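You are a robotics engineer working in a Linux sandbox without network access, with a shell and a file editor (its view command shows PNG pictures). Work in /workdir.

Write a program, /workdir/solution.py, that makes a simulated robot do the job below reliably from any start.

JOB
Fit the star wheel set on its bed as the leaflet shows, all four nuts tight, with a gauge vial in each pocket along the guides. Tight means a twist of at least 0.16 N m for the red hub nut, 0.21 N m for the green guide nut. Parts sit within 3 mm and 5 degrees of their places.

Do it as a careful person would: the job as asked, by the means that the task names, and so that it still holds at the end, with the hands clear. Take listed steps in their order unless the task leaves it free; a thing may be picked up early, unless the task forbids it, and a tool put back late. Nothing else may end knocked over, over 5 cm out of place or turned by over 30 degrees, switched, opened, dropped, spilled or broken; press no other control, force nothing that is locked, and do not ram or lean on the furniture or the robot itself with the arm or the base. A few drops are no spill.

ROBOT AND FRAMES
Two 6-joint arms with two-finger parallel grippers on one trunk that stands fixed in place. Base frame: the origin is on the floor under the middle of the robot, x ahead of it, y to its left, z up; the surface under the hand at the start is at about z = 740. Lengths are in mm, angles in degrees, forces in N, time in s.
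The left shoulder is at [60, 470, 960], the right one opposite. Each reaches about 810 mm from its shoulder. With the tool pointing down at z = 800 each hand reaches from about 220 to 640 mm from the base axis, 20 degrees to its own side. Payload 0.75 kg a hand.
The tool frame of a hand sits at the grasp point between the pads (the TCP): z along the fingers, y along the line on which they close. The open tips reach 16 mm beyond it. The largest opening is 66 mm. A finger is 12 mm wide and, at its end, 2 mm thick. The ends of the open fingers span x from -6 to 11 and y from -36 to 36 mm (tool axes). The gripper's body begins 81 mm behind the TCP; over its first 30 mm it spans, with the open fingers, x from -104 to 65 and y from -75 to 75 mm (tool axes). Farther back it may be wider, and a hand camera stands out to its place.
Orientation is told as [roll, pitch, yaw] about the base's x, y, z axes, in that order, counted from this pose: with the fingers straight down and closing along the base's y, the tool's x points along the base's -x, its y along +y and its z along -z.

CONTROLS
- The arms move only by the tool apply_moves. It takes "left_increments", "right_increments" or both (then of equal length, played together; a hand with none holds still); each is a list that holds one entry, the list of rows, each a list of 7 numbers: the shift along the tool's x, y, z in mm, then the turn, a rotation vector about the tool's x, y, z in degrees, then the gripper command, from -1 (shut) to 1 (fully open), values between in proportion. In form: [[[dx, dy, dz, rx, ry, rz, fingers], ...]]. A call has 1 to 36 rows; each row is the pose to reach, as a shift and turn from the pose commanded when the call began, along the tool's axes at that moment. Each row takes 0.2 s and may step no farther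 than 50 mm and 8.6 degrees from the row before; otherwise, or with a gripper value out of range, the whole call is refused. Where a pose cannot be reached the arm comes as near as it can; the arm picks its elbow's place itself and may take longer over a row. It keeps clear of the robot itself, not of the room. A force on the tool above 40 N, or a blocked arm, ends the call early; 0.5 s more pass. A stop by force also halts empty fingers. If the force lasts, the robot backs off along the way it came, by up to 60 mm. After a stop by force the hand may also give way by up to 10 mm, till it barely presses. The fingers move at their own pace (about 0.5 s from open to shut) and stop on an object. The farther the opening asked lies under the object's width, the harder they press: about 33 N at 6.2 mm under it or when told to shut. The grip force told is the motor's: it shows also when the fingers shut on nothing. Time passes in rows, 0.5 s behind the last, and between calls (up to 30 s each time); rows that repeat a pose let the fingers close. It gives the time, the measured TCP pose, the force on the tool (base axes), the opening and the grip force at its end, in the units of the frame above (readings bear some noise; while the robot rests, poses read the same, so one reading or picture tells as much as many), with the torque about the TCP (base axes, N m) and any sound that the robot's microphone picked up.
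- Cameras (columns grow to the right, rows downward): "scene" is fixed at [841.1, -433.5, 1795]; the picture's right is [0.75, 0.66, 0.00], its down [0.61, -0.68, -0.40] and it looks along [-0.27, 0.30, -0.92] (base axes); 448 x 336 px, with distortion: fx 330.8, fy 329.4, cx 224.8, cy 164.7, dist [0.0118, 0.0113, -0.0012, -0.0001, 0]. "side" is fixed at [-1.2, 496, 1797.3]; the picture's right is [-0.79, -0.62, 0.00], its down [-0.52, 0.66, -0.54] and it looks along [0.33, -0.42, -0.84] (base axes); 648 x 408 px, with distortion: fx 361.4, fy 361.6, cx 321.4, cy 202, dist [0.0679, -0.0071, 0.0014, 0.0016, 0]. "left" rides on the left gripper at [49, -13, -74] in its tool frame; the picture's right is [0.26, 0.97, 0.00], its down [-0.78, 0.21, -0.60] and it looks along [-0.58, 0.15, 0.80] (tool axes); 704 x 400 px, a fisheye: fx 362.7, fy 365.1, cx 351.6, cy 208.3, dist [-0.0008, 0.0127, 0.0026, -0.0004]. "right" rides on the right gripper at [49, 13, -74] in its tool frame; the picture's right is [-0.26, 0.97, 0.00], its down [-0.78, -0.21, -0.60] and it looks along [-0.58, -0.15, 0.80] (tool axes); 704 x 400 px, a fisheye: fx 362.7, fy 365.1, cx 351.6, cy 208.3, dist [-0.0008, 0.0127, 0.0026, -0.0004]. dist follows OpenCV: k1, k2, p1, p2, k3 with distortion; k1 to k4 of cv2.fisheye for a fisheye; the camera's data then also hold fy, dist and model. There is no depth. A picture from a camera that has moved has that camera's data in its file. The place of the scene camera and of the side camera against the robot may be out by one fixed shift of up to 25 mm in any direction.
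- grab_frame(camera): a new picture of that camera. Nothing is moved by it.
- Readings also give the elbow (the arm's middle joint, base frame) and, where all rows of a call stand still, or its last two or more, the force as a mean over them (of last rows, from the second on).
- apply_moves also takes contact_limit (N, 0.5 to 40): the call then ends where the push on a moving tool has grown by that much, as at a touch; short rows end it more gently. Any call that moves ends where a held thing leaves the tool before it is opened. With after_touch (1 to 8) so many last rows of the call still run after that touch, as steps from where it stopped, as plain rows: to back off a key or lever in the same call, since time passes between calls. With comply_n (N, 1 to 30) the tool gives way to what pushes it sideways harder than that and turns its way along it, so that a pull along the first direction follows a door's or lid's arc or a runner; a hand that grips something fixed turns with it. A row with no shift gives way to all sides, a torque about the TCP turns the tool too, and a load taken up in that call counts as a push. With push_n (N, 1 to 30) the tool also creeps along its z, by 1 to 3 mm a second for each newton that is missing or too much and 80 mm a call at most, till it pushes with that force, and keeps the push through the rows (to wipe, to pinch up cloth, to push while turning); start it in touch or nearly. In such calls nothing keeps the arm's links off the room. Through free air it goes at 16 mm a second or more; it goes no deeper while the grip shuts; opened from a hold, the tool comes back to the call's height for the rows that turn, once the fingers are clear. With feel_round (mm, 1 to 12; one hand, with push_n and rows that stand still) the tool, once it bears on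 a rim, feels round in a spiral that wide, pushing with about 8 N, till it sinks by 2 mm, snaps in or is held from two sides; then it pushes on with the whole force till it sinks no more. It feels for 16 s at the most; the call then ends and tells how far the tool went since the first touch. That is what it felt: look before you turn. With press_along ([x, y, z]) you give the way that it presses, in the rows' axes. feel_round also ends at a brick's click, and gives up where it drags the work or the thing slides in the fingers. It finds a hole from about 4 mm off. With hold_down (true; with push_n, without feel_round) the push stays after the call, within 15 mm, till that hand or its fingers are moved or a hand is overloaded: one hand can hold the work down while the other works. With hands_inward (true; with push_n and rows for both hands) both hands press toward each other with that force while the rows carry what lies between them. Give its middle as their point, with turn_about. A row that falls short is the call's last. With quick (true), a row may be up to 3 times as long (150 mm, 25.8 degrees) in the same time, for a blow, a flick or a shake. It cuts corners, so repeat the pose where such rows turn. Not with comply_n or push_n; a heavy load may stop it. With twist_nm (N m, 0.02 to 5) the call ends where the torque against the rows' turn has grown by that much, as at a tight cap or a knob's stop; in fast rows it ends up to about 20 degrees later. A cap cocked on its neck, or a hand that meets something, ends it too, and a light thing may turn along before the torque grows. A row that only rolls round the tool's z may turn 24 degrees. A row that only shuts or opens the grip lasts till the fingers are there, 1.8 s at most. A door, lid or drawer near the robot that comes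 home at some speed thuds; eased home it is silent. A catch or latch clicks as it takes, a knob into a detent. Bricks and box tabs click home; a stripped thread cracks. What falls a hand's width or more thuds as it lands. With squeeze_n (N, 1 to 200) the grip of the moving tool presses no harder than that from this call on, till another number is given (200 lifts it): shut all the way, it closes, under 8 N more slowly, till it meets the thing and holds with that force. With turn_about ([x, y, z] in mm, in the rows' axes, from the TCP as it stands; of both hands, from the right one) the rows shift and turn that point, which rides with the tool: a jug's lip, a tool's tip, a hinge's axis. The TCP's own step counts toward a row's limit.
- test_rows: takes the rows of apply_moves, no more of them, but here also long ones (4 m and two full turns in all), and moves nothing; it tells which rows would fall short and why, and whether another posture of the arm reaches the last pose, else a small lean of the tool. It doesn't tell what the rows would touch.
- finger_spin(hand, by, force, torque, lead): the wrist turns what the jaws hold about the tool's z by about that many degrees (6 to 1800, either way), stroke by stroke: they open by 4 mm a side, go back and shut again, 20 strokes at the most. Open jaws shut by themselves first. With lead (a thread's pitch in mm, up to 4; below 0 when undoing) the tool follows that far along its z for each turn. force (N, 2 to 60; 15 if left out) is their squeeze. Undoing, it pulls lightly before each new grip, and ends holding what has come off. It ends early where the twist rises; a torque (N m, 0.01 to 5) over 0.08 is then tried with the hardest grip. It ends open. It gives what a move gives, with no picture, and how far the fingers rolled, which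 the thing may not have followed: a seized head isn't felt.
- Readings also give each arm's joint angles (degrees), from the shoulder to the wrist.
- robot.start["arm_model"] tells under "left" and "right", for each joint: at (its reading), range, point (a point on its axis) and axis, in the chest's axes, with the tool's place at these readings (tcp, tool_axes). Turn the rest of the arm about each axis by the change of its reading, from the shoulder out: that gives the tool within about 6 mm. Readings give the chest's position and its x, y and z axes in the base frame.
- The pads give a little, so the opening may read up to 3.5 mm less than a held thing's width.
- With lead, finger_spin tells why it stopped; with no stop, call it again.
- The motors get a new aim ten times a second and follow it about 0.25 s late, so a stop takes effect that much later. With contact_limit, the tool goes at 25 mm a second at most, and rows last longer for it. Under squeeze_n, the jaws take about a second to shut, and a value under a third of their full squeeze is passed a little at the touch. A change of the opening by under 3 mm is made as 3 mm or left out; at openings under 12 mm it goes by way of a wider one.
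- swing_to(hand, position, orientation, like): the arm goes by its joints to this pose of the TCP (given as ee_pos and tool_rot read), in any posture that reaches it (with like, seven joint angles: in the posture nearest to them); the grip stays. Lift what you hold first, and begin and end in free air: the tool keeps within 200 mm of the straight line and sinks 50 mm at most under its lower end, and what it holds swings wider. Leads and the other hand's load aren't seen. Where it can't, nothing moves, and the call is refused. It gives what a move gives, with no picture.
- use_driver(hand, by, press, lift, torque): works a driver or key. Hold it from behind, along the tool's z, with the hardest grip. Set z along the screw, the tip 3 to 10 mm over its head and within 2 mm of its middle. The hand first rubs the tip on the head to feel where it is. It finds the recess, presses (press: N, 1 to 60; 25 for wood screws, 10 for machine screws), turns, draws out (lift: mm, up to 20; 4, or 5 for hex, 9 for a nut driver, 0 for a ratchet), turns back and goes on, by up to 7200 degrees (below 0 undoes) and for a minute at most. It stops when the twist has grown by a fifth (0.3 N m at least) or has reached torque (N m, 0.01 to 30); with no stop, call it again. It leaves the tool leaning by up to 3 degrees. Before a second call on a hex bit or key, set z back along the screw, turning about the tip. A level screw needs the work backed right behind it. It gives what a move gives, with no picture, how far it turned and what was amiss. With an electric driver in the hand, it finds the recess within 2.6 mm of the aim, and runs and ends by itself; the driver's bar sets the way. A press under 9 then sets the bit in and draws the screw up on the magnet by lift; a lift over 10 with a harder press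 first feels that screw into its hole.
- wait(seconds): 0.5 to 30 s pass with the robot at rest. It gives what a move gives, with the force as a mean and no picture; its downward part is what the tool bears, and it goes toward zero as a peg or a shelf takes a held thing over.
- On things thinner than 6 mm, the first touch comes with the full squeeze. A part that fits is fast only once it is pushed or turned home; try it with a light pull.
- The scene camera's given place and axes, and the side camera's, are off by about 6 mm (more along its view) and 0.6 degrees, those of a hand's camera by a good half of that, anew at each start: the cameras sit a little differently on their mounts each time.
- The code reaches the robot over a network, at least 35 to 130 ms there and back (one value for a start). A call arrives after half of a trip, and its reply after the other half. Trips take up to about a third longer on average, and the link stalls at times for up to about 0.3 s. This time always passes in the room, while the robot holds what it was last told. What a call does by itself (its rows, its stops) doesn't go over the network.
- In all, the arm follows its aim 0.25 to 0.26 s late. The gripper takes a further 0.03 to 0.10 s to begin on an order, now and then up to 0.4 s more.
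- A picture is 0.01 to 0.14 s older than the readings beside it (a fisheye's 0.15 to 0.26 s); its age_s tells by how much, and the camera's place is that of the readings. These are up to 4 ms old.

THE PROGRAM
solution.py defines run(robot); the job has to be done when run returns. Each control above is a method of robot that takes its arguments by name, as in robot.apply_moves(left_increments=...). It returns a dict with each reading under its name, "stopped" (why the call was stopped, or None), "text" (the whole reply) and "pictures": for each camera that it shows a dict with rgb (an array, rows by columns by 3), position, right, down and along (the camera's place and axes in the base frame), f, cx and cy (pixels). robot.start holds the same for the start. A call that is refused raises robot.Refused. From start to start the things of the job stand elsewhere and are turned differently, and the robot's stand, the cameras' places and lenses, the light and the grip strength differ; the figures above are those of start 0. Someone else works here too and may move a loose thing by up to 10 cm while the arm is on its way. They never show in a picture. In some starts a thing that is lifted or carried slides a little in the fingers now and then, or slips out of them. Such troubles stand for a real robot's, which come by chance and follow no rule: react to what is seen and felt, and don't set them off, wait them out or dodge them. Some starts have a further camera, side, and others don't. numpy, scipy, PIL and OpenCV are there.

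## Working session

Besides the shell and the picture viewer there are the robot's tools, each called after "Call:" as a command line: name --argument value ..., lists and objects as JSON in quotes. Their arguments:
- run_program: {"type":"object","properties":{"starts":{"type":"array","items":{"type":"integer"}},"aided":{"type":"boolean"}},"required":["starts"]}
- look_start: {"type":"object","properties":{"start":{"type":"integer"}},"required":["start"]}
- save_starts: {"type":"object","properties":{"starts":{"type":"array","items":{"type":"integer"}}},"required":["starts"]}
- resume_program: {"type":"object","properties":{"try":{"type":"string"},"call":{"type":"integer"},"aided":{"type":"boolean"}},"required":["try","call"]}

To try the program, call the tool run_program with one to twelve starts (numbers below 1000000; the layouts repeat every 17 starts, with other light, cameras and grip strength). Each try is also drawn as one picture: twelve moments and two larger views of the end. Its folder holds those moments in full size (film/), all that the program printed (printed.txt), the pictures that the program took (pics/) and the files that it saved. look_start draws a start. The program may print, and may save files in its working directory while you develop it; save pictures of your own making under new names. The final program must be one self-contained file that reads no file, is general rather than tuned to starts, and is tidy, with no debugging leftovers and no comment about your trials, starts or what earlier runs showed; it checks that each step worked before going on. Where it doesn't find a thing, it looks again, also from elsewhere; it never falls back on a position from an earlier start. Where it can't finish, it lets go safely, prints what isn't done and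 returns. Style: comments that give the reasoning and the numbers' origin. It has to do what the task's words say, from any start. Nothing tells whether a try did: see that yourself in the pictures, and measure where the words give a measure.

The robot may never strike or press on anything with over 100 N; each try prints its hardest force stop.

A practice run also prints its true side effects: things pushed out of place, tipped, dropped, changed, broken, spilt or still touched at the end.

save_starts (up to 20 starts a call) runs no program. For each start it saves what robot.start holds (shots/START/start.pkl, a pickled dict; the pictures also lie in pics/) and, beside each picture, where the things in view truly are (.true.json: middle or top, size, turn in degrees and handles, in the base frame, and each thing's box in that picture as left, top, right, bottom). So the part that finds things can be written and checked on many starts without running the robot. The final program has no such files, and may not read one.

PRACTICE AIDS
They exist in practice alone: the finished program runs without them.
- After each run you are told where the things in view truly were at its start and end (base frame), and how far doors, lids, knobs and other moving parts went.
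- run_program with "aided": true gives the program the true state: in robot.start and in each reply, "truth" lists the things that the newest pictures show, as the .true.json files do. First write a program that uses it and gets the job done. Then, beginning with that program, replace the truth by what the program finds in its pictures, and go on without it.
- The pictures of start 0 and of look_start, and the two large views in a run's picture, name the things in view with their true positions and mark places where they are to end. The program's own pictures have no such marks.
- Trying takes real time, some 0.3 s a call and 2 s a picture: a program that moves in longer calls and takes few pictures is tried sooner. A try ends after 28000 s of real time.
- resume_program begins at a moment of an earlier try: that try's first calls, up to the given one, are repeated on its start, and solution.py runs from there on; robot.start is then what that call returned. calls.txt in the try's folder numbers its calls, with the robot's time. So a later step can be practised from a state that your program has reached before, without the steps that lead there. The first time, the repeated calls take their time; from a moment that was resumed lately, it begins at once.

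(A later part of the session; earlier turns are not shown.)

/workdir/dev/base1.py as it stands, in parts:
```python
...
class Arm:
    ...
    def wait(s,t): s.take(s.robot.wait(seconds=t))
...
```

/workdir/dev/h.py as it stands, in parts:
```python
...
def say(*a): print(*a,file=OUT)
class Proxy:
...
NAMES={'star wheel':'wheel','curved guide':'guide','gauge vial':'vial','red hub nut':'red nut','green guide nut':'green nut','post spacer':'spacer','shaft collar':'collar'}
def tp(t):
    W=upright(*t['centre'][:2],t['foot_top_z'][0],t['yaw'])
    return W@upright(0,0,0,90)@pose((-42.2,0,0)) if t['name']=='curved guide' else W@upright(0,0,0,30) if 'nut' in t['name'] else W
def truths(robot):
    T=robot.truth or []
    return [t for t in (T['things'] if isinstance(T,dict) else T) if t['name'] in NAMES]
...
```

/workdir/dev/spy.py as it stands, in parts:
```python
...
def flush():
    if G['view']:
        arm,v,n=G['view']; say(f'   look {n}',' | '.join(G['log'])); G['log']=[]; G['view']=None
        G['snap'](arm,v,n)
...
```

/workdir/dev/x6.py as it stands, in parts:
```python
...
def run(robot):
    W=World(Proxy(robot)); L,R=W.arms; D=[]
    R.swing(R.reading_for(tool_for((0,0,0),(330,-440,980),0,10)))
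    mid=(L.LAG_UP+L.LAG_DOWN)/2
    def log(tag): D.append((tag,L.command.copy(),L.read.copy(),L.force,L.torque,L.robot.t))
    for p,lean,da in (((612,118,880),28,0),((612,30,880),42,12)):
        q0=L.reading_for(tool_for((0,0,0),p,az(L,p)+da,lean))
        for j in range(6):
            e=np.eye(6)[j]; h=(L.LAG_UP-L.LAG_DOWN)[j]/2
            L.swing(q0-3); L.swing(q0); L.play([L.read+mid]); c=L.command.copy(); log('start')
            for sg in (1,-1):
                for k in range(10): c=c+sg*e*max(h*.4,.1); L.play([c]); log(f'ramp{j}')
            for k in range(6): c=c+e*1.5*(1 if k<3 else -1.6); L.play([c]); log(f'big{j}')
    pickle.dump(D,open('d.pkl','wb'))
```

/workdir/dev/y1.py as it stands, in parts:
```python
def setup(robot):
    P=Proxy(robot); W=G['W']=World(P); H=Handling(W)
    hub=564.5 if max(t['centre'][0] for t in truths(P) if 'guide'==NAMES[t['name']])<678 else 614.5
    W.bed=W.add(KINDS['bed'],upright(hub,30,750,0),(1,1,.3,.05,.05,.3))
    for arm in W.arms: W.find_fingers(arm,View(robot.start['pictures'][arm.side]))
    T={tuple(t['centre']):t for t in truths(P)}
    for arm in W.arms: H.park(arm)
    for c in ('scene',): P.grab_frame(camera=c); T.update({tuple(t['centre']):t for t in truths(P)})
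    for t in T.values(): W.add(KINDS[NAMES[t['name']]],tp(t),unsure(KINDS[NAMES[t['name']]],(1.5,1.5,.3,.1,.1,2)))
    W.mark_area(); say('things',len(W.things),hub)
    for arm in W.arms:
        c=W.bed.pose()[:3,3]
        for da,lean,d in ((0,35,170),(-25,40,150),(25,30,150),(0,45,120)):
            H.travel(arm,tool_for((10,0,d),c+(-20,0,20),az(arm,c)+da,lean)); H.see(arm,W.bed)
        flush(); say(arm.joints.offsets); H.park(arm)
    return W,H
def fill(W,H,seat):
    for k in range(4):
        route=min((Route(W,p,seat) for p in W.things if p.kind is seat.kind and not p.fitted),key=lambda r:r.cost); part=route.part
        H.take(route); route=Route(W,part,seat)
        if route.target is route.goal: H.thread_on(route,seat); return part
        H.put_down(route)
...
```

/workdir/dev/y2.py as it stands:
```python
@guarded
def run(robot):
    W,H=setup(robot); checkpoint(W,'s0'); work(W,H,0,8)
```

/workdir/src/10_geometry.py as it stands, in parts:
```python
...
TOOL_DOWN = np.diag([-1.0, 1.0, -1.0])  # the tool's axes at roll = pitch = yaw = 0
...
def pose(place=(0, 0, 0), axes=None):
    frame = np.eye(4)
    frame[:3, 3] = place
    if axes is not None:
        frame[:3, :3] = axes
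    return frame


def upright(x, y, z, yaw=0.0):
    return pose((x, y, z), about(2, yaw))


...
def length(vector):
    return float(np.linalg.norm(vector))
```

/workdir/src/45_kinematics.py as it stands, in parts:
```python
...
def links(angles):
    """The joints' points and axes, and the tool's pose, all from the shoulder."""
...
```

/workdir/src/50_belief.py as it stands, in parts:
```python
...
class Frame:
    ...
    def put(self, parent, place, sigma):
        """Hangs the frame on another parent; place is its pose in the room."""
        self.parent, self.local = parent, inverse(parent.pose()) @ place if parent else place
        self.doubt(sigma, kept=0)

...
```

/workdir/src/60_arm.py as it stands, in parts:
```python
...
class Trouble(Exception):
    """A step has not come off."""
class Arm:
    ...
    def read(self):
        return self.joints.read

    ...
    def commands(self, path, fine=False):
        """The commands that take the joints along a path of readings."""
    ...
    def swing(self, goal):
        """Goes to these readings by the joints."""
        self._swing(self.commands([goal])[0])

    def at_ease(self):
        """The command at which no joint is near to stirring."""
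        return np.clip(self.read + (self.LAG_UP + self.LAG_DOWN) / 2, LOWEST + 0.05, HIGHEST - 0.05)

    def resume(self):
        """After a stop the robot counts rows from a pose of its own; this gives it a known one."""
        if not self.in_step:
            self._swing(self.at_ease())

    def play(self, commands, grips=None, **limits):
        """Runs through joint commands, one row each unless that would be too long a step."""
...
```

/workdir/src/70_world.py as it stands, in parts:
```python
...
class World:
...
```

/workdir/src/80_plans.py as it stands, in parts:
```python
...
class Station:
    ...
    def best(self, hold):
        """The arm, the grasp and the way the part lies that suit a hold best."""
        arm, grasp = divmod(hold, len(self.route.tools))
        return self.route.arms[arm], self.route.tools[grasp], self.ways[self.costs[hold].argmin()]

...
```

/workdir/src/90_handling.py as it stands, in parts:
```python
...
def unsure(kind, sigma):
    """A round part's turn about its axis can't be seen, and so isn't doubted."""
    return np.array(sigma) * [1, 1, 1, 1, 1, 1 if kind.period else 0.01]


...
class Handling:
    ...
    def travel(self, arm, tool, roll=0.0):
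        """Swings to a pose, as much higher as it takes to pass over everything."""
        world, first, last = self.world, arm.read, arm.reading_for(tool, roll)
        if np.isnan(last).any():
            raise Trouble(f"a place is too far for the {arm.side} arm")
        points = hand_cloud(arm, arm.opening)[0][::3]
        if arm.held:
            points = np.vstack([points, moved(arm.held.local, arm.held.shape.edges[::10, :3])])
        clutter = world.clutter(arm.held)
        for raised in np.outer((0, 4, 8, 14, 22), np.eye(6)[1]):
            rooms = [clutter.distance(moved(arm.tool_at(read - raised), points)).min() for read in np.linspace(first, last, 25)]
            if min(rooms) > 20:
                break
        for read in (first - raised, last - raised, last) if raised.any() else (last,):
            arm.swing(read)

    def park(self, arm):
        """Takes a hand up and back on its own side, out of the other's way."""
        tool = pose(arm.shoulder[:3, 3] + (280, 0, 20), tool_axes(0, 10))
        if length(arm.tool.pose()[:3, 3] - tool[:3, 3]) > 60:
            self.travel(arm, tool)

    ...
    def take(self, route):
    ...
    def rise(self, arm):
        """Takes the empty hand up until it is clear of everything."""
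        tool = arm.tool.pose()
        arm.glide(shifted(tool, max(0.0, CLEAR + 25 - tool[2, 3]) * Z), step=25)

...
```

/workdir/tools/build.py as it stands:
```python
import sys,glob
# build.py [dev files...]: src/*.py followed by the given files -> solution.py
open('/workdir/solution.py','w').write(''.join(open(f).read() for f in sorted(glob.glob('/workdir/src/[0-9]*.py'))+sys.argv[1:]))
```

Call:
run_program --starts '[0,1,2,3]' --aided true

```text
start 0: the program ran to its end; ended at 87 s after 76 calls; force stops 0; side effects: none; picture: runs/024_start0/film.png
truly, at the start (base frame, mm): shaft collar middle [287.0, -154.0, 746.0], turned 94.0 degrees; star wheel middle [683.0, -195.0, 751.0], turned -70.0 degrees; curved guide middle [414.0, 450.0, 745.0], turned -73.0 degrees; star wheel middle [649.0, -406.0, 751.0], turned 135.0 degrees; curved guide middle [684.0, 322.0, 745.0], turned -122.0 degrees; post spacer middle [333.0, -308.0, 746.0], turned -112.0 degrees; post spacer middle [429.0, -203.0, 746.0], turned -170.0 degrees; post spacer middle [556.0, -228.0, 746.0], turned -33.0 degrees; gauge vial middle [427.0, 144.0, 771.0], turned 156.0 degrees; gauge vial middle [460.0, 27.0, 771.0], turned 142.0 degrees; gauge vial middle [404.0, -92.0, 771.0], turned -32.0 degrees; gauge vial middle [460.0, -133.0, 771.0], turned 108.0 degrees; red hub nut middle [516.0, -287.0, 753.0], turned -178.0 degrees; green guide nut middle [465.0, 196.0, 753.0], turned -85.0 degrees; green guide nut middle [503.0, 301.0, 753.0], turned 154.0 degrees; green guide nut middle [407.0, 260.0, 753.0], turned 110.0 degrees
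truly, at the end (base frame, mm): shaft collar middle [613.0, 30.0, 758.0], turned 127.0 degrees; star wheel middle [683.0, -195.0, 751.0], turned -70.0 degrees; curved guide middle [414.0, 450.0, 745.0], turned -73.0 degrees; star wheel middle [649.0, -406.0, 751.0], turned 135.0 degrees; curved guide middle [720.0, 361.0, 745.0], turned -123.0 degrees; post spacer middle [333.0, -308.0, 746.0], turned -112.0 degrees; post spacer middle [429.0, -203.0, 746.0], turned -170.0 degrees; post spacer middle [556.0, -228.0, 746.0], turned -33.0 degrees; gauge vial middle [427.0, 144.0, 771.0], turned 156.0 degrees; gauge vial middle [460.0, 27.0, 771.0], turned 142.0 degrees; gauge vial middle [404.0, -92.0, 771.0], turned -32.0 degrees; gauge vial middle [460.0, -133.0, 771.0], turned 108.0 degrees; red hub nut middle [516.0, -287.0, 753.0], turned -178.0 degrees; green guide nut middle [465.0, 196.0, 753.0], turned -85.0 degrees; green guide nut middle [503.0, 301.0, 753.0], turned 154.0 degrees; green guide nut middle [407.0, 260.0, 753.0], turned 110.0 degrees
TROUBLE 1 the guide is not where it was

start 1: the program ran to its end; ended at 55 s after 48 calls; force stops 0; side effects: sw collar is still touched; picture: runs/024_start1/film.png
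truly, at the start (base frame, mm): shaft collar middle [330.0, -290.0, 746.0], turned 137.0 degrees; star wheel middle [684.0, -182.0, 751.0], turned -77.0 degrees; curved guide middle [564.0, 340.0, 745.0], turned -103.0 degrees; star wheel middle [659.0, -345.0, 751.0], turned 87.0 degrees; curved guide middle [720.0, 317.0, 745.0], turned -89.0 degrees; post spacer middle [465.0, -166.0, 746.0], turned -22.0 degrees; post spacer middle [396.0, -176.0, 746.0], turned -40.0 degrees; post spacer middle [531.0, -227.0, 746.0], turned -9.0 degrees; gauge vial middle [443.0, 139.0, 771.0], turned -119.0 degrees; gauge vial middle [528.0, -161.0, 771.0], turned -26.0 degrees; gauge vial middle [459.0, -94.0, 771.0], turned 80.0 degrees; gauge vial middle [404.0, -380.0, 771.0], turned -99.0 degrees; red hub nut middle [466.0, 20.0, 753.0], turned 56.0 degrees; green guide nut middle [325.0, 211.0, 753.0], turned -92.0 degrees; green guide nut middle [356.0, -52.0, 753.0], turned -117.0 degrees; green guide nut middle [372.0, 361.0, 753.0], turned 166.0 degrees
truly, at the end (base frame, mm): shaft collar middle [329.0, -288.0, 857.0], turned 137.0 degrees; star wheel middle [684.0, -182.0, 751.0], turned -77.0 degrees; curved guide middle [564.0, 340.0, 745.0], turned -103.0 degrees; star wheel middle [659.0, -345.0, 751.0], turned 87.0 degrees; curved guide middle [720.0, 317.0, 745.0], turned -89.0 degrees; post spacer middle [465.0, -166.0, 746.0], turned -22.0 degrees; post spacer middle [396.0, -176.0, 746.0], turned -40.0 degrees; post spacer middle [531.0, -227.0, 746.0], turned -9.0 degrees; gauge vial middle [443.0, 139.0, 771.0], turned -119.0 degrees; gauge vial middle [528.0, -161.0, 771.0], turned -26.0 degrees; gauge vial middle [459.0, -94.0, 771.0], turned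 80.0 degrees; gauge vial middle [404.0, -380.0, 771.0], turned -99.0 degrees; red hub nut middle [466.0, 20.0, 753.0], turned 56.0 degrees; green guide nut middle [325.0, 211.0, 753.0], turned -92.0 degrees; green guide nut middle [356.0, -52.0, 753.0], turned -117.0 degrees; green guide nut middle [372.0, 361.0, 753.0], turned 166.0 degrees
TROUBLE 0 the right arm cannot go there: it found no way there; nothing moved

start 2: the program ran to its end; ended at 55 s after 46 calls; force stops 0; side effects: sw collar is still touched; picture: runs/024_start2/film.png
truly, at the start (base frame, mm): shaft collar middle [372.0, -394.0, 746.0], turned 147.0 degrees; star wheel middle [702.0, -208.0, 751.0], turned -75.0 degrees; curved guide middle [572.0, 274.0, 745.0], turned -92.0 degrees; star wheel middle [672.0, -354.0, 751.0], turned -141.0 degrees; curved guide middle [725.0, 305.0, 745.0], turned -89.0 degrees; post spacer middle [560.0, -148.0, 746.0], turned -178.0 degrees; post spacer middle [474.0, -159.0, 746.0], turned 88.0 degrees; post spacer middle [514.0, -270.0, 746.0], turned 13.0 degrees; gauge vial middle [520.0, -207.0, 771.0], turned -124.0 degrees; gauge vial middle [353.0, 273.0, 771.0], turned 54.0 degrees; gauge vial middle [387.0, -216.0, 771.0], turned -93.0 degrees; gauge vial middle [516.0, -435.0, 771.0], turned 109.0 degrees; red hub nut middle [382.0, 88.0, 753.0], turned -94.0 degrees; green guide nut middle [405.0, 445.0, 753.0], turned -54.0 degrees; green guide nut middle [468.0, 64.0, 753.0], turned -7.0 degrees; green guide nut middle [349.0, 193.0, 753.0], turned -72.0 degrees
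truly, at the end (base frame, mm): shaft collar middle [373.0, -394.0, 856.0], turned 147.0 degrees; star wheel middle [702.0, -208.0, 751.0], turned -75.0 degrees; curved guide middle [572.0, 274.0, 745.0], turned -92.0 degrees; star wheel middle [672.0, -354.0, 751.0], turned -141.0 degrees; curved guide middle [725.0, 305.0, 745.0], turned -89.0 degrees; post spacer middle [560.0, -148.0, 746.0], turned -178.0 degrees; post spacer middle [474.0, -159.0, 746.0], turned 88.0 degrees; post spacer middle [514.0, -270.0, 746.0], turned 13.0 degrees; gauge vial middle [520.0, -207.0, 771.0], turned -124.0 degrees; gauge vial middle [353.0, 273.0, 771.0], turned 54.0 degrees; gauge vial middle [387.0, -216.0, 771.0], turned -93.0 degrees; gauge vial middle [516.0, -435.0, 771.0], turned 109.0 degrees; red hub nut middle [382.0, 88.0, 753.0], turned -94.0 degrees; green guide nut middle [405.0, 445.0, 753.0], turned -54.0 degrees; green guide nut middle [468.0, 64.0, 753.0], turned -7.0 degrees; green guide nut middle [349.0, 193.0, 753.0], turned -72.0 degrees
TROUBLE 0 the right arm cannot go there: it found no way there; nothing moved

start 3: the program ran to its end; ended at 54 s after 47 calls; force stops 0; side effects: sw collar is still touched; picture: runs/024_start3/film.png
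truly, at the start (base frame, mm): shaft collar middle [350.0, -188.0, 746.0], turned -24.0 degrees; star wheel middle [615.0, -187.0, 751.0], turned -76.0 degrees; curved guide middle [490.0, 297.0, 745.0], turned -86.0 degrees; star wheel middle [674.0, -350.0, 751.0], turned 1.0 degrees; curved guide middle [667.0, 314.0, 745.0], turned -92.0 degrees; post spacer middle [292.0, -312.0, 746.0], turned -12.0 degrees; post spacer middle [429.0, -412.0, 746.0], turned -59.0 degrees; post spacer middle [322.0, -269.0, 746.0], turned 36.0 degrees; gauge vial middle [365.0, 157.0, 771.0], turned 9.0 degrees; gauge vial middle [410.0, 104.0, 771.0], turned 149.0 degrees; gauge vial middle [394.0, -10.0, 771.0], turned -22.0 degrees; gauge vial middle [445.0, -95.0, 771.0], turned -76.0 degrees; red hub nut middle [389.0, -110.0, 753.0], turned 179.0 degrees; green guide nut middle [349.0, 236.0, 753.0], turned -129.0 degrees; green guide nut middle [302.0, 83.0, 753.0], turned -86.0 degrees; green guide nut middle [411.0, 448.0, 753.0], turned -67.0 degrees
truly, at the end (base frame, mm): shaft collar middle [348.0, -186.0, 857.0], turned -24.0 degrees; star wheel middle [615.0, -187.0, 751.0], turned -76.0 degrees; curved guide middle [490.0, 297.0, 745.0], turned -86.0 degrees; star wheel middle [674.0, -350.0, 751.0], turned 1.0 degrees; curved guide middle [667.0, 314.0, 745.0], turned -92.0 degrees; post spacer middle [292.0, -312.0, 746.0], turned -12.0 degrees; post spacer middle [429.0, -412.0, 746.0], turned -59.0 degrees; post spacer middle [322.0, -269.0, 746.0], turned 36.0 degrees; gauge vial middle [365.0, 157.0, 771.0], turned 9.0 degrees; gauge vial middle [410.0, 104.0, 771.0], turned 149.0 degrees; gauge vial middle [394.0, -10.0, 771.0], turned -22.0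 degrees; gauge vial middle [445.0, -95.0, 771.0], turned -76.0 degrees; red hub nut middle [389.0, -110.0, 753.0], turned 179.0 degrees; green guide nut middle [349.0, 236.0, 753.0], turned -129.0 degrees; green guide nut middle [302.0, 83.0, 753.0], turned -86.0 degrees; green guide nut middle [411.0, 448.0, 753.0], turned -67.0 degrees
TROUBLE 0 the right arm cannot go there: it found no way there; nothing moved
```

```bash
cd /workdir && cat runs/024_start0/out.txt; tail -n 8 runs/024_start{1,2,3}/out.txt; tail -n 5 runs/024_start1/calls.txt; cat view/dry.txt
```

```text
things 17 614.5
   look 6 fingers 0.98 n365 x1 [0.7 -2.7 0.4 0.3 0.1 -0.2] | fingers 0.99 n355 x2 [-3.6 -2.0 2.3 0.3 0.0 -0.3] | bed 0.77 n785 x9 [-4.6 2.2 3.2 -4.9 3.6 3.8]
   look 9 bed 0.75 n831 x1 [0.8 0.1 0.9 -0.2 -0.1 -0.1]
   look 12 bed 0.75 n826 x2 [0.8 -1.0 1.6 -0.1 -0.2 -0.1]
   look 15 bed 0.80 n948 x1 [-0.3 -0.7 0.6 -0.1 0.0 -0.1]
[-1.52  0.29 -0.17  5.86  0.13  0.39]
   look 19 bed 0.74 n848 x3 [1.7 3.9 7.6 0.1 -1.8 2.9]
   look 22 bed 0.75 n813 x2 [-1.6 1.1 -1.8 0.0 0.3 0.5]
   look 25 bed 0.73 n851 x3 [1.9 -0.3 0.3 -0.1 -0.1 -0.3]
   look 28 bed 0.71 n980 x2 [0.1 -0.9 0.7 -0.1 -0.0 -0.0]
[ 0.24  0.28 -0.81 -1.44  2.07  4.18]
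checkpoint s0 30
TAKE n30 t36 collar cost 0.5 p0.3 l (287,-154) L38 a2 h0 t0 c0.0 q[55, 68, -2, 19] -> l (614,30) L38 a2 h0 t0 c0.1 q[64, 46, -4, 31]
   look 35 collar 0.73 n287 x2 [-1.3 -0.3 -1.3 -0.1 0.1 0.1]
   look 38 collar 0.63 n329 x3 [-0.0 -0.0 0.1 0.0 0.4 -0.0]
   look 46 collar* 0.69 n250 x0 [-0.0 -0.2 0.6 0.2 -0.4 -0.0]
  hold err [0.0 -0.1 -1.5] [0.0 -0.1 -0.2] w 40.8 truth ([286.0, -155.0, 848.0], [842.0, 854.0], 94.0, 0)
THREAD n46 t54 the collar entry 72.0 l (614,30) L38 a2 h5 t0 c0.7 q[64, 47, -4, 31]
   look 49 bed 0.72 n684 x2 [-0.5 0.7 0.5 0.0 -0.1 -0.1] | collar* 0.66 n248 x0 [0.1 -0.1 0.0 -0.0 -0.1 0.0]
     n50 rel [-0.8 -0.3 80.3] tilt [0.0 0.1] lag -0.27 q1 56.0 f [1.5 -1.8 1.8] w 40.8
   look 52 bed 0.79 n745 x2 [-0.2 -0.4 0.1 -0.1 0.0 -0.1] | collar* 0.66 n251 x0 [-0.1 -0.0 -0.1 -0.0 0.0 0.0]
     n53 rel [-2.0 0.4 71.9] tilt [0.5 -0.0] lag -0.32 q1 56.6 f [-3.2 2.1 0.4] w 40.8
     n54 rel [-0.5 1.9 72.4] tilt [0.0 -0.1] lag -0.39 q1 56.7 f [-1.5 1.4 0.4] w 40.8
     n55 rel [-0.5 -0.4 72.4] tilt [0.1 0.2] lag -0.42 q1 56.7 f [-5.1 4.1 0.0] w 40.8
     n56 rel [-1.5 -0.4 72.5] tilt [0.5 0.1] lag -0.42 q1 56.7 f [-7.0 5.4 0.6] w 40.8
     n57 rel [-1.9 0.8 74.0] tilt [0.7 -0.2] lag -0.39 q1 56.7 f [-6.4 4.8 -0.1] w 40.8
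     n58 rel [-1.6 -0.4 70.6] tilt [0.3 -0.1] lag -0.48 q1 56.8 f [2.1 -0.5 2.4] w 40.8
     n59 rel [-0.4 -0.1 62.8] tilt [0.5 0.2] lag -0.81 q1 57.9 f [-7.1 4.4 0.1] w 40.8
     n60 rel [1.0 0.0 4.8] tilt [-0.4 0.2] lag -0.47 q1 63.5 f [-3.7 3.1 1.8] w 40.8
   look 62 bed 0.72 n619 x4 [-0.3 0.4 0.8 0.1 0.1 -0.0] | collar* 0.68 n187 x0 [0.0 0.0 -0.0 0.1 -0.3 0.0]
     n63 rel [1.8 -0.2 3.1] tilt [-0.3 0.0] lag -0.63 q1 63.7 f [-4.8 3.7 1.6] w 54.7
   look 66 bed 0.78 n940 x1 [0.2 0.2 0.4 -0.0 0.0 -0.0] | collar 0.73 n225 x1
  DONE the collar ([613.0, 30.0, 758.0], [752.0, 764.0], 127.0, 0)
checkpoint s1 68
TAKE n68 t78 guide cost 4.5 p4.0 l (648,344) L32 a-40 h0 t0 c0.5 q[64, 47, -37, 50] -> l (614,30) L32 a18 h0 t0 c0.1 q[59, 51, 10, 40]
   look 73 guide 0.83 n635 x3 [-2.3 0.7 -2.2 0.1 0.2 -0.1]
   look 76 guide 0.07 n520 x1 [0.3 -0.1 0.3 0.1 -0.0 0.2]
TROUBLE the guide is not where it was
==> runs/024_start1/out.txt <==
checkpoint s0 30
TAKE n30 t36 collar cost 4.0 p0.6 r (330,-290) L54 a-47 h0 t0 c0.8 q[34, 141, 80, -53] -> r (615,30) L54 a-0 h5 t0 c2.6 q[70, 43, -1, 13]
   look 35 collar 0.74 n191 x2 [2.1 -0.5 -2.1 -0.2 -0.2 0.0]
   look 39 collar 0.77 n272 x1 [-0.4 -0.2 0.3 0.1 0.1 -0.0]
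   look 47 collar* 0.76 n226 x0 [0.7 0.5 0.5 0.2 -0.1 0.0]
  hold err [0.6 0.1 -0.6] [0.0 -0.4 0.1] w 39.9 truth ([329.0, -288.0, 857.0], [851.0, 864.0], 137.0, 1)
THREAD n47 t55 the collar entry 72.0 r (615,30) L54 a3 h5 t0 c2.7 q[70, 43, 14, 13]
TROUBLE the right arm cannot go there: it found no way there; nothing moved

==> runs/024_start2/out.txt <==
checkpoint s0 30
TAKE n30 t37 collar cost 3.8 p0.6 r (372,-394) L54 a50 h0 t0 c0.9 q[34, 141, -85, -55] -> r (614,30) L54 a-6 h0 t0 c2.3 q[70, 44, -30, 13]
   look 35 collar 0.78 n248 x2 [1.6 -2.0 -0.9 -0.5 -0.2 0.0]
   look 38 collar 0.73 n279 x2 [-0.1 0.5 0.3 -0.3 0.0 -0.0]
   look 45 collar* 0.70 n228 x1 [-0.0 0.4 0.0 0.3 -0.4 0.0]
  hold err [0.8 0.1 -0.4] [-0.3 -0.4 -0.1] w 40.6 truth ([373.0, -394.0, 856.0], [849.0, 862.0], 147.0, 1)
THREAD n45 t55 the collar entry 72.0 r (614,30) L54 a-6 h0 t0 c2.5 q[70, 44, -32, 12]
TROUBLE the right arm cannot go there: it found no way there; nothing moved

==> runs/024_start3/out.txt <==
checkpoint s0 30
TAKE n30 t36 collar cost 1.2 p0.4 r (350,-188) L44 a-20 h0 t0 c0.7 q[29, 137, 42, -34] -> r (565,30) L44 a-9 h0 t0 c0.1 q[63, 52, -22, 21]
   look 35 collar 0.74 n276 x4 [-0.9 1.0 -2.0 0.1 -0.1 0.0]
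   look 38 collar 0.71 n293 x1 [-0.2 -0.2 0.1 0.0 -0.2 -0.0]
   look 46 collar* 0.74 n237 x1 [-0.4 -0.8 0.5 -0.3 0.1 0.0]
  hold err [0.5 0.1 -1.2] [-0.0 -0.5 -0.1] w 40.8 truth ([348.0, -186.0, 857.0], [850.0, 863.0], -24.0, 1)
THREAD n46 t53 the collar entry 72.0 r (565,30) L44 a-9 h0 t0 c0.5 q[64, 52, -24, 21]
TROUBLE the right arm cannot go there: it found no way there; nothing moved
43 50.0 s apply_moves
44 51.2 s apply_moves
45 53.6 s apply_moves
46 54.7 s wait
47 54.8 s grab_frame
0 1 legs 18 bad [] 13s
1 2 legs 18 bad [] 14s
2 3 legs 16 bad ['the middle spacer'] 10s
3 4 legs 18 bad [] 8s
4 5 legs 17 bad [] 10s
5 6 legs 16 bad [] 5s
6 7 legs 18 bad [] 9s
7 8 legs 17 bad ['the middle spacer'] 10s
8 9 legs 18 bad [] 16s
9 10 legs 18 bad [] 14s
10 11 legs 18 bad [] 13s
11 12 legs 16 bad [] 12s
12 13 legs 17 bad [] 10s
13 14 legs 16 bad [] 9s
14 15 legs 17 bad [] 7s
15 16 legs 19 bad [] 14s
16 17 legs 18 bad [] 11s
```

```bash
cd /workdir && cat > dev/y3.py <<'E'
@guarded
def run(robot):
    W=World(Proxy(robot)) if 'arm_model' in robot.start and 'pictures' in robot.start and 'left' in robot.start['pictures'] else None
    P=Proxy(robot); r=P.wait(seconds=.5); say(r['text'])
    q=np.delete(r['right_joint angles'],2); sh=pose((60,-470,960))
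    def sw(c,like=True):
        tool=sh@links(c)[2]; rot=Rotation.from_matrix(tool[:3,:3]@TOOL_DOWN).as_euler('xyz',degrees=True)
        try:
            r=P.swing_to(hand='right',position=tool[:3,3].tolist(),orientation=rot.tolist(),like=np.insert(c,2,0).tolist()); say('ok',c,r['right_joint angles'],r['t']); return True
        except robot.Refused as e: say('refused',c,e); return False
    end=np.array([q[0]+3,53,55,-20,30,10.])
    for c in (q+[0,-1.6,0,0,0,0],q+[0,-6,0,0,0,0],end-[0,4,0,0,0,0],end,(q+end)/2,end): sw(c)
E
python tools/build.py dev/h.py dev/x0.py dev/y3.py
```

```text
(no output)
```

Call:
resume_program --try "024_start3" --call 46

```text
start 3: the program ran to its end; ended at 56 s after 7 calls; force stops 0; side effects: sw collar is still touched; picture: runs/025_start3/film.png
truly, at the start (base frame, mm): shaft collar middle [350.0, -188.0, 746.0], turned -24.0 degrees; star wheel middle [615.0, -187.0, 751.0], turned -76.0 degrees; curved guide middle [490.0, 297.0, 745.0], turned -86.0 degrees; star wheel middle [674.0, -350.0, 751.0], turned 1.0 degrees; curved guide middle [667.0, 314.0, 745.0], turned -92.0 degrees; post spacer middle [292.0, -312.0, 746.0], turned -12.0 degrees; post spacer middle [429.0, -412.0, 746.0], turned -59.0 degrees; post spacer middle [322.0, -269.0, 746.0], turned 36.0 degrees; gauge vial middle [365.0, 157.0, 771.0], turned 9.0 degrees; gauge vial middle [410.0, 104.0, 771.0], turned 149.0 degrees; gauge vial middle [394.0, -10.0, 771.0], turned -22.0 degrees; gauge vial middle [445.0, -95.0, 771.0], turned -76.0 degrees; red hub nut middle [389.0, -110.0, 753.0], turned 179.0 degrees; green guide nut middle [349.0, 236.0, 753.0], turned -129.0 degrees; green guide nut middle [302.0, 83.0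, 753.0], turned -86.0 degrees; green guide nut middle [411.0, 448.0, 753.0], turned -67.0 degrees
truly, at the end (base frame, mm): shaft collar middle [352.0, -180.0, 885.0], turned -24.0 degrees; star wheel middle [615.0, -187.0, 751.0], turned -76.0 degrees; curved guide middle [490.0, 297.0, 745.0], turned -86.0 degrees; star wheel middle [674.0, -350.0, 751.0], turned 1.0 degrees; curved guide middle [667.0, 314.0, 745.0], turned -92.0 degrees; post spacer middle [292.0, -312.0, 746.0], turned -12.0 degrees; post spacer middle [429.0, -412.0, 746.0], turned -59.0 degrees; post spacer middle [322.0, -269.0, 746.0], turned 36.0 degrees; gauge vial middle [365.0, 157.0, 771.0], turned 9.0 degrees; gauge vial middle [410.0, 104.0, 771.0], turned 149.0 degrees; gauge vial middle [394.0, -10.0, 771.0], turned -22.0 degrees; gauge vial middle [445.0, -95.0, 771.0], turned -76.0 degrees; red hub nut middle [389.0, -110.0, 753.0], turned 179.0 degrees; green guide nut middle [349.0, 236.0, 753.0], turned -129.0 degrees; green guide nut middle [302.0, 83.0, 753.0], turned -86.0 degrees; green guide nut middle [411.0, 448.0, 753.0], turned -67.0 degrees
```

```bash
cd /workdir && cat runs/025_start3/out.txt
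```

```text
t: 54.4
left_ee_pos: [335.2, 472.5, 988.4]
left_tool_rot: [2.7, -10.1, -2.6]
left_wrist_force: [1.4, 0.2, 0.2]
left_mean force: [1.53, -0.31, 0.09]
left_torque: [0.01, 0.03, 0.01]
left_width: 66.0
left_gripper_force: 0.0
left_joint angles: [1.3, -20.6, 0.0, 125.5, -2.8, 65.0, -0.2]
left_elbow: [9.8, 471.0, 1262.0]
right_ee_pos: [341.7, -187.4, 872.5]
right_tool_rot: [-3.6, -46.5, 28.1]
right_wrist_force: [-0.5, -0.4, -3.4]
right_mean force: [0.22, 0.34, -3.12]
right_torque: [-0.05, -0.08, -0.04]
right_width: 40.8
right_gripper_force: 33.3
right_joint angles: [56.7, 6.4, 0.0, 137.3, 78.6, -24.2, -56.5]
right_elbow: [110.9, -393.1, 1251.9]
chest position: [-0.0, 0.1, 959.9]
chest axes: [[1.0, 0.0, 0.0], [0.0, 1.0, 0.0], [0.0, 0.0, 1.0]]
ok [ 56.7   4.8 137.3  78.6 -24.2 -56.5] [56.7, 6.3, 0.0, 137.3, 78.2, -24.1, -55.9] 55.2
ok [ 56.7   0.4 137.3  78.6 -24.2 -56.5] [56.7, 2.4, 0.0, 137.3, 78.7, -24.3, -56.3] 56.1
refused [ 59.7  49.   55.  -20.   30.   10. ] it found no way there; nothing moved
refused [ 59.7  53.   55.  -20.   30.   10. ] it found no way there; nothing moved
refused [ 58.2   29.7   96.15  29.3    2.9  -23.25] it found no way there; nothing moved
refused [ 59.7  53.   55.  -20.   30.   10. ] it found no way there; nothing moved
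```

```bash
cd /workdir && python - <<'E'
s=open('dev/y3.py').read()
a=s.index('    def sw')
s=s[:a].replace("; say(r['text'])","")+'''    def sw(c,like=True):
        c=np.array(c,float); tool=sh@links(c)[2]; rot=Rotation.from_matrix(tool[:3,:3]@TOOL_DOWN).as_euler('xyz',degrees=True)
        try:
            r=P.swing_to(hand='right',position=tool[:3,3].tolist(),orientation=rot.tolist(),**({'like':np.insert(c,2,0).tolist()} if like else {})); say('ok',c,like,r['right_joint angles'],r['t']); return True
        except robot.Refused as e: say('refused',c,like,e); return False
    q0=q-[0,8,0,0,0,0]; sw(q0)
    def back(): sw(q0) or say('   (no way back)')
    for c,l in (([56.7,10,120,78,-24,-56],1),([56.7,20,100,78,-24,-56],1),([56.7,40,60,78,-24,-56],1),([56.7,0,137,40,-24,-30],1),([56.7,0,137,78,-5,-56],1),([56.7,0,137,78,10,-56],1),([56.7,0,137,78,24,-56],1),([59.7,49,55,-20,30,10],0),([59.7,49,55,110,-30,-110],1),([30,49,55,-20,30,10],1)):
        if sw(c,l): back()
    P.apply_moves(right_increments=[[[0,0,0,0,0,0,1]]*3]); say('open')
    for c,l in (([59.7,49,55,-20,30,10],1),):
        if sw(c,l): back()
'''
open('dev/y3.py','w').write(s)
E
python tools/build.py dev/h.py dev/x0.py dev/y3.py
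```

```text
(no output)
```

Call:
resume_program --try "024_start3" --call 46

```text
start 3: the program ran to its end; ended at 90 s after 23 calls; force stops 0; side effects: none; picture: runs/026_start3/film.png
truly, at the start (base frame, mm): shaft collar middle [350.0, -188.0, 746.0], turned -24.0 degrees; star wheel middle [615.0, -187.0, 751.0], turned -76.0 degrees; curved guide middle [490.0, 297.0, 745.0], turned -86.0 degrees; star wheel middle [674.0, -350.0, 751.0], turned 1.0 degrees; curved guide middle [667.0, 314.0, 745.0], turned -92.0 degrees; post spacer middle [292.0, -312.0, 746.0], turned -12.0 degrees; post spacer middle [429.0, -412.0, 746.0], turned -59.0 degrees; post spacer middle [322.0, -269.0, 746.0], turned 36.0 degrees; gauge vial middle [365.0, 157.0, 771.0], turned 9.0 degrees; gauge vial middle [410.0, 104.0, 771.0], turned 149.0 degrees; gauge vial middle [394.0, -10.0, 771.0], turned -22.0 degrees; gauge vial middle [445.0, -95.0, 771.0], turned -76.0 degrees; red hub nut middle [389.0, -110.0, 753.0], turned 179.0 degrees; green guide nut middle [349.0, 236.0, 753.0], turned -129.0 degrees; green guide nut middle [302.0, 83.0, 753.0], turned -86.0 degrees; green guide nut middle [411.0, 448.0, 753.0], turned -67.0 degrees
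truly, at the end (base frame, mm): shaft collar middle [356.0, -173.0, 746.0], turned -25.0 degrees; star wheel middle [615.0, -187.0, 751.0], turned -76.0 degrees; curved guide middle [490.0, 297.0, 745.0], turned -86.0 degrees; star wheel middle [674.0, -350.0, 751.0], turned 1.0 degrees; curved guide middle [667.0, 314.0, 745.0], turned -92.0 degrees; post spacer middle [292.0, -312.0, 746.0], turned -12.0 degrees; post spacer middle [429.0, -412.0, 746.0], turned -59.0 degrees; post spacer middle [322.0, -269.0, 746.0], turned 36.0 degrees; gauge vial middle [365.0, 157.0, 771.0], turned 9.0 degrees; gauge vial middle [410.0, 104.0, 771.0], turned 149.0 degrees; gauge vial middle [394.0, -10.0, 771.0], turned -22.0 degrees; gauge vial middle [445.0, -95.0, 771.0], turned -76.0 degrees; red hub nut middle [389.0, -110.0, 753.0], turned 179.0 degrees; green guide nut middle [349.0, 236.0, 753.0], turned -129.0 degrees; green guide nut middle [302.0, 83.0, 753.0], turned -86.0 degrees; green guide nut middle [411.0, 448.0, 753.0], turned -67.0 degrees
```

```bash
cd /workdir && cat runs/026_start3/out.txt
```

```text
ok [ 56.7  -1.6 137.3  78.6 -24.2 -56.5] True [56.7, 0.4, 0.0, 137.3, 79.5, -24.1, -57.4] 55.4
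ok [ 56.7  10.  120.   78.  -24.  -56. ] 1 [56.6, 9.9, 0.0, 120.8, 78.9, -23.8, -57.0] 56.5
ok [ 56.7  -1.6 137.3  78.6 -24.2 -56.5] True [56.9, 0.4, 0.0, 137.0, 78.9, -24.1, -56.5] 57.6
ok [ 56.7  20.  100.   78.  -24.  -56. ] 1 [56.6, 20.2, 0.0, 100.8, 79.4, -23.9, -57.1] 59.1
ok [ 56.7  -1.6 137.3  78.6 -24.2 -56.5] True [56.6, 0.3, 0.0, 137.1, 78.4, -23.9, -56.4] 60.7
ok [ 56.7  40.   60.   78.  -24.  -56. ] 1 [56.6, 40.2, 0.0, 61.3, 77.9, -23.8, -55.9] 63.0
ok [ 56.7  -1.6 137.3  78.6 -24.2 -56.5] True [56.7, 0.3, 0.0, 137.1, 78.4, -24.1, -56.3] 65.3
ok [ 56.7   0.  137.   40.  -24.  -30. ] 1 [56.6, 0.3, 0.0, 137.3, 40.6, -23.7, -30.4] 66.8
ok [ 56.7  -1.6 137.3  78.6 -24.2 -56.5] True [56.7, 0.3, 0.0, 137.3, 78.0, -24.0, -56.1] 68.4
ok [ 56.7   0.  137.   78.   -5.  -56. ] 1 [56.7, 0.3, 0.0, 137.3, 77.1, -5.5, -54.8] 69.5
ok [ 56.7  -1.6 137.3  78.6 -24.2 -56.5] True [56.7, 0.2, 0.0, 137.3, 79.8, -23.5, -57.7] 70.7
ok [ 56.7   0.  137.   78.   10.  -56. ] 1 [56.7, 0.2, 0.0, 137.3, 76.1, 9.4, -54.0] 72.2
ok [ 56.7  -1.6 137.3  78.6 -24.2 -56.5] True [56.7, 0.2, 0.0, 137.3, 78.3, -24.0, -56.1] 73.6
refused [ 56.7   0.  137.   78.   24.  -56. ] 1 it found no way there; nothing moved
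ok [ 59.7  49.   55.  -20.   30.   10. ] 0 [59.6, 49.2, 0.0, 56.3, 159.6, -29.6, -169.6] 76.1
ok [ 56.7  -1.6 137.3  78.6 -24.2 -56.5] True [56.6, 0.3, 0.0, 137.0, 79.7, -23.9, -57.7] 78.5
ok [  59.7   49.    55.   110.   -30.  -110. ] 1 [59.5, 49.3, 0.0, 56.0, 110.6, -29.8, -110.4] 80.9
ok [ 56.7  -1.6 137.3  78.6 -24.2 -56.5] True [56.7, 0.2, 0.0, 137.1, 79.4, -24.1, -57.3] 83.3
refused [ 30.  49.  55. -20.  30.  10.] 1 it found no way there; nothing moved
  SOUND 21 heard thud
open
ok [ 59.7  49.   55.  -20.   30.   10. ] 1 [59.6, 49.3, 0.0, 56.1, -20.1, 29.7, 10.2] 87.5
ok [ 56.7  -1.6 137.3  78.6 -24.2 -56.5] True [56.6, 0.3, 0.0, 137.1, 78.4, -23.6, -56.3] 90.2
```

```bash
cd /workdir && python - <<'E'
p='src/60_arm.py'; s=open(p).read()
s=s.replace('''    def at_ease(self):''','''    def carry(self, *goals):
        """Goes to these readings by the joints, in short rows: a swing may not flip a laden wrist."""
        self.resume()
        corners = [self.read]
        for goal in goals:
            if goal[4] * corners[-1][4] < 0:
                # Through the straight wrist, the robot keeps to the path only if the bend alone changes.
                middle = (corners[-1] + goal) / 2
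                corners += [np.r_[middle[:4], side * 12 * np.sign(goal[4]), middle[5]] for side in (-1, 1)]
            corners.append(goal)
        path = []
        for first, last in zip(corners, corners[1:]):
            count = 1 + int(np.abs((last - first) / (2.5, 3, 4, 12, 8.2, 12)).max())
            path += list(np.linspace(first, last, count + 1)[1:])
        self.play(self.commands(path))
        if np.abs(self.read - goals[-1]).max() > 25:
            self.in_step = False
            raise Trouble(f"the {self.side} arm has taken another posture")

    def at_ease(self):''')
open(p,'w').write(s)
p='src/90_handling.py'; s=open(p).read()
s=s.replace('''        for read in (first - raised, last - raised, last) if raised.any() else (last,):
            arm.swing(read)
''','''        corners = (first - raised, last - raised, last) if raised.any() else (last,)
        if arm.held:
            arm.carry(*corners)
        else:
            for corner in corners:
                arm.swing(corner)
''')
open(p,'w').write(s)
s=open('dev/y1.py').read()
s=s.replace("upright(hub,30,750,0),(1,1,.3,.05,.05,.3)","upright(hub,30,752,0),(1,1,.5,.05,.05,.3)")
s=s.replace("        H.take(route); route=Route","""        try: H.take(route)
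        except Trouble as e:
            flush(); say('TROUBLE',e)
            if 'not where' not in str(e): raise
            arm=route.origin.best(route.hold)[0]; H.rise(arm); H.park(arm); W.robot.grab_frame(camera='scene')
            others=[p for p in W.things if p is not part and p.kind is part.kind]
            T=[t for t in truths(W.robot) if NAMES[t['name']]==part.kind.name and all(length(tp(t)[:3,3]-o.pose()[:3,3])>12 for o in others)]
            part.put(None,tp(T[0]),unsure(part.kind,(3,3,.3,.1,.1,2))); continue
        route=Route""").replace('range(4):\n        route=min','range(6):\n        route=min')
open('dev/y1.py','w').write(s)
E
python tools/build.py dev/h.py dev/x0.py dev/spy.py dev/y1.py dev/y2.py
```

```text
(no output)
```

Call:
run_program --starts '[0,1,2,3]' --aided true

```text
start 0: the program ran to its end; ended at 347 s after 301 calls; force stops 0; side effects: sw spacer2 is still touched; picture: runs/027_start0/film.png
truly, at the start (base frame, mm): shaft collar middle [287.0, -154.0, 746.0], turned 94.0 degrees; star wheel middle [683.0, -195.0, 751.0], turned -70.0 degrees; curved guide middle [414.0, 450.0, 745.0], turned -73.0 degrees; star wheel middle [649.0, -406.0, 751.0], turned 135.0 degrees; curved guide middle [684.0, 322.0, 745.0], turned -122.0 degrees; post spacer middle [333.0, -308.0, 746.0], turned -112.0 degrees; post spacer middle [429.0, -203.0, 746.0], turned -170.0 degrees; post spacer middle [556.0, -228.0, 746.0], turned -33.0 degrees; gauge vial middle [427.0, 144.0, 771.0], turned 156.0 degrees; gauge vial middle [460.0, 27.0, 771.0], turned 142.0 degrees; gauge vial middle [404.0, -92.0, 771.0], turned -32.0 degrees; gauge vial middle [460.0, -133.0, 771.0], turned 108.0 degrees; red hub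 nut middle [516.0, -287.0, 753.0], turned -178.0 degrees; green guide nut middle [465.0, 196.0, 753.0], turned -85.0 degrees; green guide nut middle [503.0, 301.0, 753.0], turned 154.0 degrees; green guide nut middle [407.0, 260.0, 753.0], turned 110.0 degrees
truly, at the end (base frame, mm): shaft collar middle [614.0, 29.0, 758.0], turned 126.0 degrees; star wheel middle [614.0, 30.0, 775.0], turned -90.0 degrees; curved guide middle [414.0, 450.0, 745.0], turned -73.0 degrees; star wheel middle [649.0, -406.0, 751.0], turned 135.0 degrees; curved guide middle [657.0, 29.0, 769.0], turned -90.0 degrees; post spacer middle [333.0, -308.0, 746.0], turned -112.0 degrees; post spacer middle [429.0, -203.0, 746.0], turned -170.0 degrees; post spacer middle [699.0, 31.0, 816.0], turned 18.0 degrees; gauge vial middle [427.0, 144.0, 771.0], turned 156.0 degrees; gauge vial middle [460.0, 27.0, 771.0], turned 142.0 degrees; gauge vial middle [404.0, -92.0, 771.0], turned -32.0 degrees; gauge vial middle [460.0, -133.0, 771.0], turned 108.0 degrees; red hub nut middle [516.0, -287.0, 753.0], turned -178.0 degrees; green guide nut middle [465.0, 196.0, 753.0], turned -85.0 degrees; green guide nut middle [503.0, 301.0, 753.0], turned 154.0 degrees; green guide nut middle [407.0, 260.0, 753.0], turned 110.0 degrees
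TROUBLE 3 the middle spacer does not go on

start 1: the program ran to its end; ended at 444 s after 361 calls; force stops 0; side effects: sw spacer1 is still touched; picture: runs/027_start1/film.png
truly, at the start (base frame, mm): shaft collar middle [330.0, -290.0, 746.0], turned 137.0 degrees; star wheel middle [684.0, -182.0, 751.0], turned -77.0 degrees; curved guide middle [564.0, 340.0, 745.0], turned -103.0 degrees; star wheel middle [659.0, -345.0, 751.0], turned 87.0 degrees; curved guide middle [720.0, 317.0, 745.0], turned -89.0 degrees; post spacer middle [465.0, -166.0, 746.0], turned -22.0 degrees; post spacer middle [396.0, -176.0, 746.0], turned -40.0 degrees; post spacer middle [531.0, -227.0, 746.0], turned -9.0 degrees; gauge vial middle [443.0, 139.0, 771.0], turned -119.0 degrees; gauge vial middle [528.0, -161.0, 771.0], turned -26.0 degrees; gauge vial middle [459.0, -94.0, 771.0], turned 80.0 degrees; gauge vial middle [404.0, -380.0, 771.0], turned -99.0 degrees; red hub nut middle [466.0, 20.0, 753.0], turned 56.0 degrees; green guide nut middle [325.0, 211.0, 753.0], turned -92.0 degrees; green guide nut middle [356.0, -52.0, 753.0], turned -117.0 degrees; green guide nut middle [372.0, 361.0, 753.0], turned 166.0 degrees
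truly, at the end (base frame, mm): shaft collar middle [614.0, 30.0, 758.0], turned -166.0 degrees; star wheel middle [614.0, 30.0, 775.0], turned -90.0 degrees; curved guide middle [564.0, 340.0, 745.0], turned -103.0 degrees; star wheel middle [659.0, -345.0, 751.0], turned 87.0 degrees; curved guide middle [656.0, 29.0, 769.0], turned -90.0 degrees; post spacer middle [465.0, -166.0, 746.0], turned -22.0 degrees; post spacer middle [701.0, 33.0, 816.0], turned -38.0 degrees; post spacer middle [531.0, -227.0, 746.0], turned -9.0 degrees; gauge vial middle [443.0, 139.0, 771.0], turned -119.0 degrees; gauge vial middle [528.0, -161.0, 771.0], turned -26.0 degrees; gauge vial middle [459.0, -94.0, 771.0], turned 80.0 degrees; gauge vial middle [404.0, -380.0, 771.0], turned -99.0 degrees; red hub nut middle [466.0, 20.0, 753.0], turned 56.0 degrees; green guide nut middle [325.0, 211.0, 753.0], turned -92.0 degrees; green guide nut middle [356.0, -52.0, 753.0], turned -117.0 degrees; green guide nut middle [372.0, 361.0, 753.0], turned 166.0 degrees
TROUBLE 3 the middle spacer does not go on

start 2: the program ran to its end; ended at 239 s after 192 calls; force stops 0; side effects: none; picture: runs/027_start2/film.png
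truly, at the start (base frame, mm): shaft collar middle [372.0, -394.0, 746.0], turned 147.0 degrees; star wheel middle [702.0, -208.0, 751.0], turned -75.0 degrees; curved guide middle [572.0, 274.0, 745.0], turned -92.0 degrees; star wheel middle [672.0, -354.0, 751.0], turned -141.0 degrees; curved guide middle [725.0, 305.0, 745.0], turned -89.0 degrees; post spacer middle [560.0, -148.0, 746.0], turned -178.0 degrees; post spacer middle [474.0, -159.0, 746.0], turned 88.0 degrees; post spacer middle [514.0, -270.0, 746.0], turned 13.0 degrees; gauge vial middle [520.0, -207.0, 771.0], turned -124.0 degrees; gauge vial middle [353.0, 273.0, 771.0], turned 54.0 degrees; gauge vial middle [387.0, -216.0, 771.0], turned -93.0 degrees; gauge vial middle [516.0, -435.0, 771.0], turned 109.0 degrees; red hub nut middle [382.0, 88.0, 753.0], turned -94.0 degrees; green guide nut middle [405.0, 445.0, 753.0], turned -54.0 degrees; green guide nut middle [468.0, 64.0, 753.0], turned -7.0 degrees; green guide nut middle [349.0, 193.0, 753.0], turned -72.0 degrees
truly, at the end (base frame, mm): shaft collar middle [613.0, 30.0, 758.0], turned 122.0 degrees; star wheel middle [702.0, -208.0, 751.0], turned -75.0 degrees; curved guide middle [572.0, 274.0, 745.0], turned -92.0 degrees; star wheel middle [614.0, 30.0, 775.0], turned 180.0 degrees; curved guide middle [656.0, 29.0, 769.0], turned -90.0 degrees; post spacer middle [560.0, -148.0, 746.0], turned -178.0 degrees; post spacer middle [702.0, 30.0, 780.0], turned -7.0 degrees; post spacer middle [514.0, -270.0, 746.0], turned 13.0 degrees; gauge vial middle [520.0, -207.0, 771.0], turned -124.0 degrees; gauge vial middle [353.0, 273.0, 771.0], turned 54.0 degrees; gauge vial middle [387.0, -216.0, 771.0], turned -93.0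 degrees; gauge vial middle [516.0, -435.0, 771.0], turned 109.0 degrees; red hub nut middle [382.0, 88.0, 753.0], turned -94.0 degrees; green guide nut middle [405.0, 445.0, 753.0], turned -54.0 degrees; green guide nut middle [468.0, 64.0, 753.0], turned -7.0 degrees; green guide nut middle [349.0, 193.0, 753.0], turned -72.0 degrees
TROUBLE 3 the left arm was stopped: stopped in row 1 (left hand): the held thing left the tool; the commanded pose is now the measured one

start 3: the program ran to its end; ended at 182 s after 161 calls; force stops 0; side effects: sw guide1 is still touched; picture: runs/027_start3/film.png
truly, at the start (base frame, mm): shaft collar middle [350.0, -188.0, 746.0], turned -24.0 degrees; star wheel middle [615.0, -187.0, 751.0], turned -76.0 degrees; curved guide middle [490.0, 297.0, 745.0], turned -86.0 degrees; star wheel middle [674.0, -350.0, 751.0], turned 1.0 degrees; curved guide middle [667.0, 314.0, 745.0], turned -92.0 degrees; post spacer middle [292.0, -312.0, 746.0], turned -12.0 degrees; post spacer middle [429.0, -412.0, 746.0], turned -59.0 degrees; post spacer middle [322.0, -269.0, 746.0], turned 36.0 degrees; gauge vial middle [365.0, 157.0, 771.0], turned 9.0 degrees; gauge vial middle [410.0, 104.0, 771.0], turned 149.0 degrees; gauge vial middle [394.0, -10.0, 771.0], turned -22.0 degrees; gauge vial middle [445.0, -95.0, 771.0], turned -76.0 degrees; red hub nut middle [389.0, -110.0, 753.0], turned 179.0 degrees; green guide nut middle [349.0, 236.0, 753.0], turned -129.0 degrees; green guide nut middle [302.0, 83.0, 753.0], turned -86.0 degrees; green guide nut middle [411.0, 448.0, 753.0], turned -67.0 degrees
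truly, at the end (base frame, mm): shaft collar middle [565.0, 30.0, 758.0], turned -12.0 degrees; star wheel middle [615.0, -187.0, 751.0], turned -76.0 degrees; curved guide middle [490.0, 297.0, 745.0], turned -86.0 degrees; star wheel middle [674.0, -350.0, 751.0], turned 1.0 degrees; curved guide middle [609.0, 27.0, 816.0], turned -91.0 degrees; post spacer middle [292.0, -312.0, 746.0], turned -12.0 degrees; post spacer middle [429.0, -412.0, 746.0], turned -59.0 degrees; post spacer middle [322.0, -269.0, 746.0], turned 36.0 degrees; gauge vial middle [365.0, 157.0, 771.0], turned 9.0 degrees; gauge vial middle [410.0, 104.0, 771.0], turned 149.0 degrees; gauge vial middle [394.0, -10.0, 771.0], turned -22.0 degrees; gauge vial middle [445.0, -95.0, 771.0], turned -76.0 degrees; red hub nut middle [389.0, -110.0, 753.0], turned 179.0 degrees; green guide nut middle [349.0, 236.0, 753.0], turned -129.0 degrees; green guide nut middle [302.0, 83.0, 753.0], turned -86.0 degrees; green guide nut middle [411.0, 448.0, 753.0], turned -67.0 degrees
TROUBLE 1 the lower guide does not go on
```

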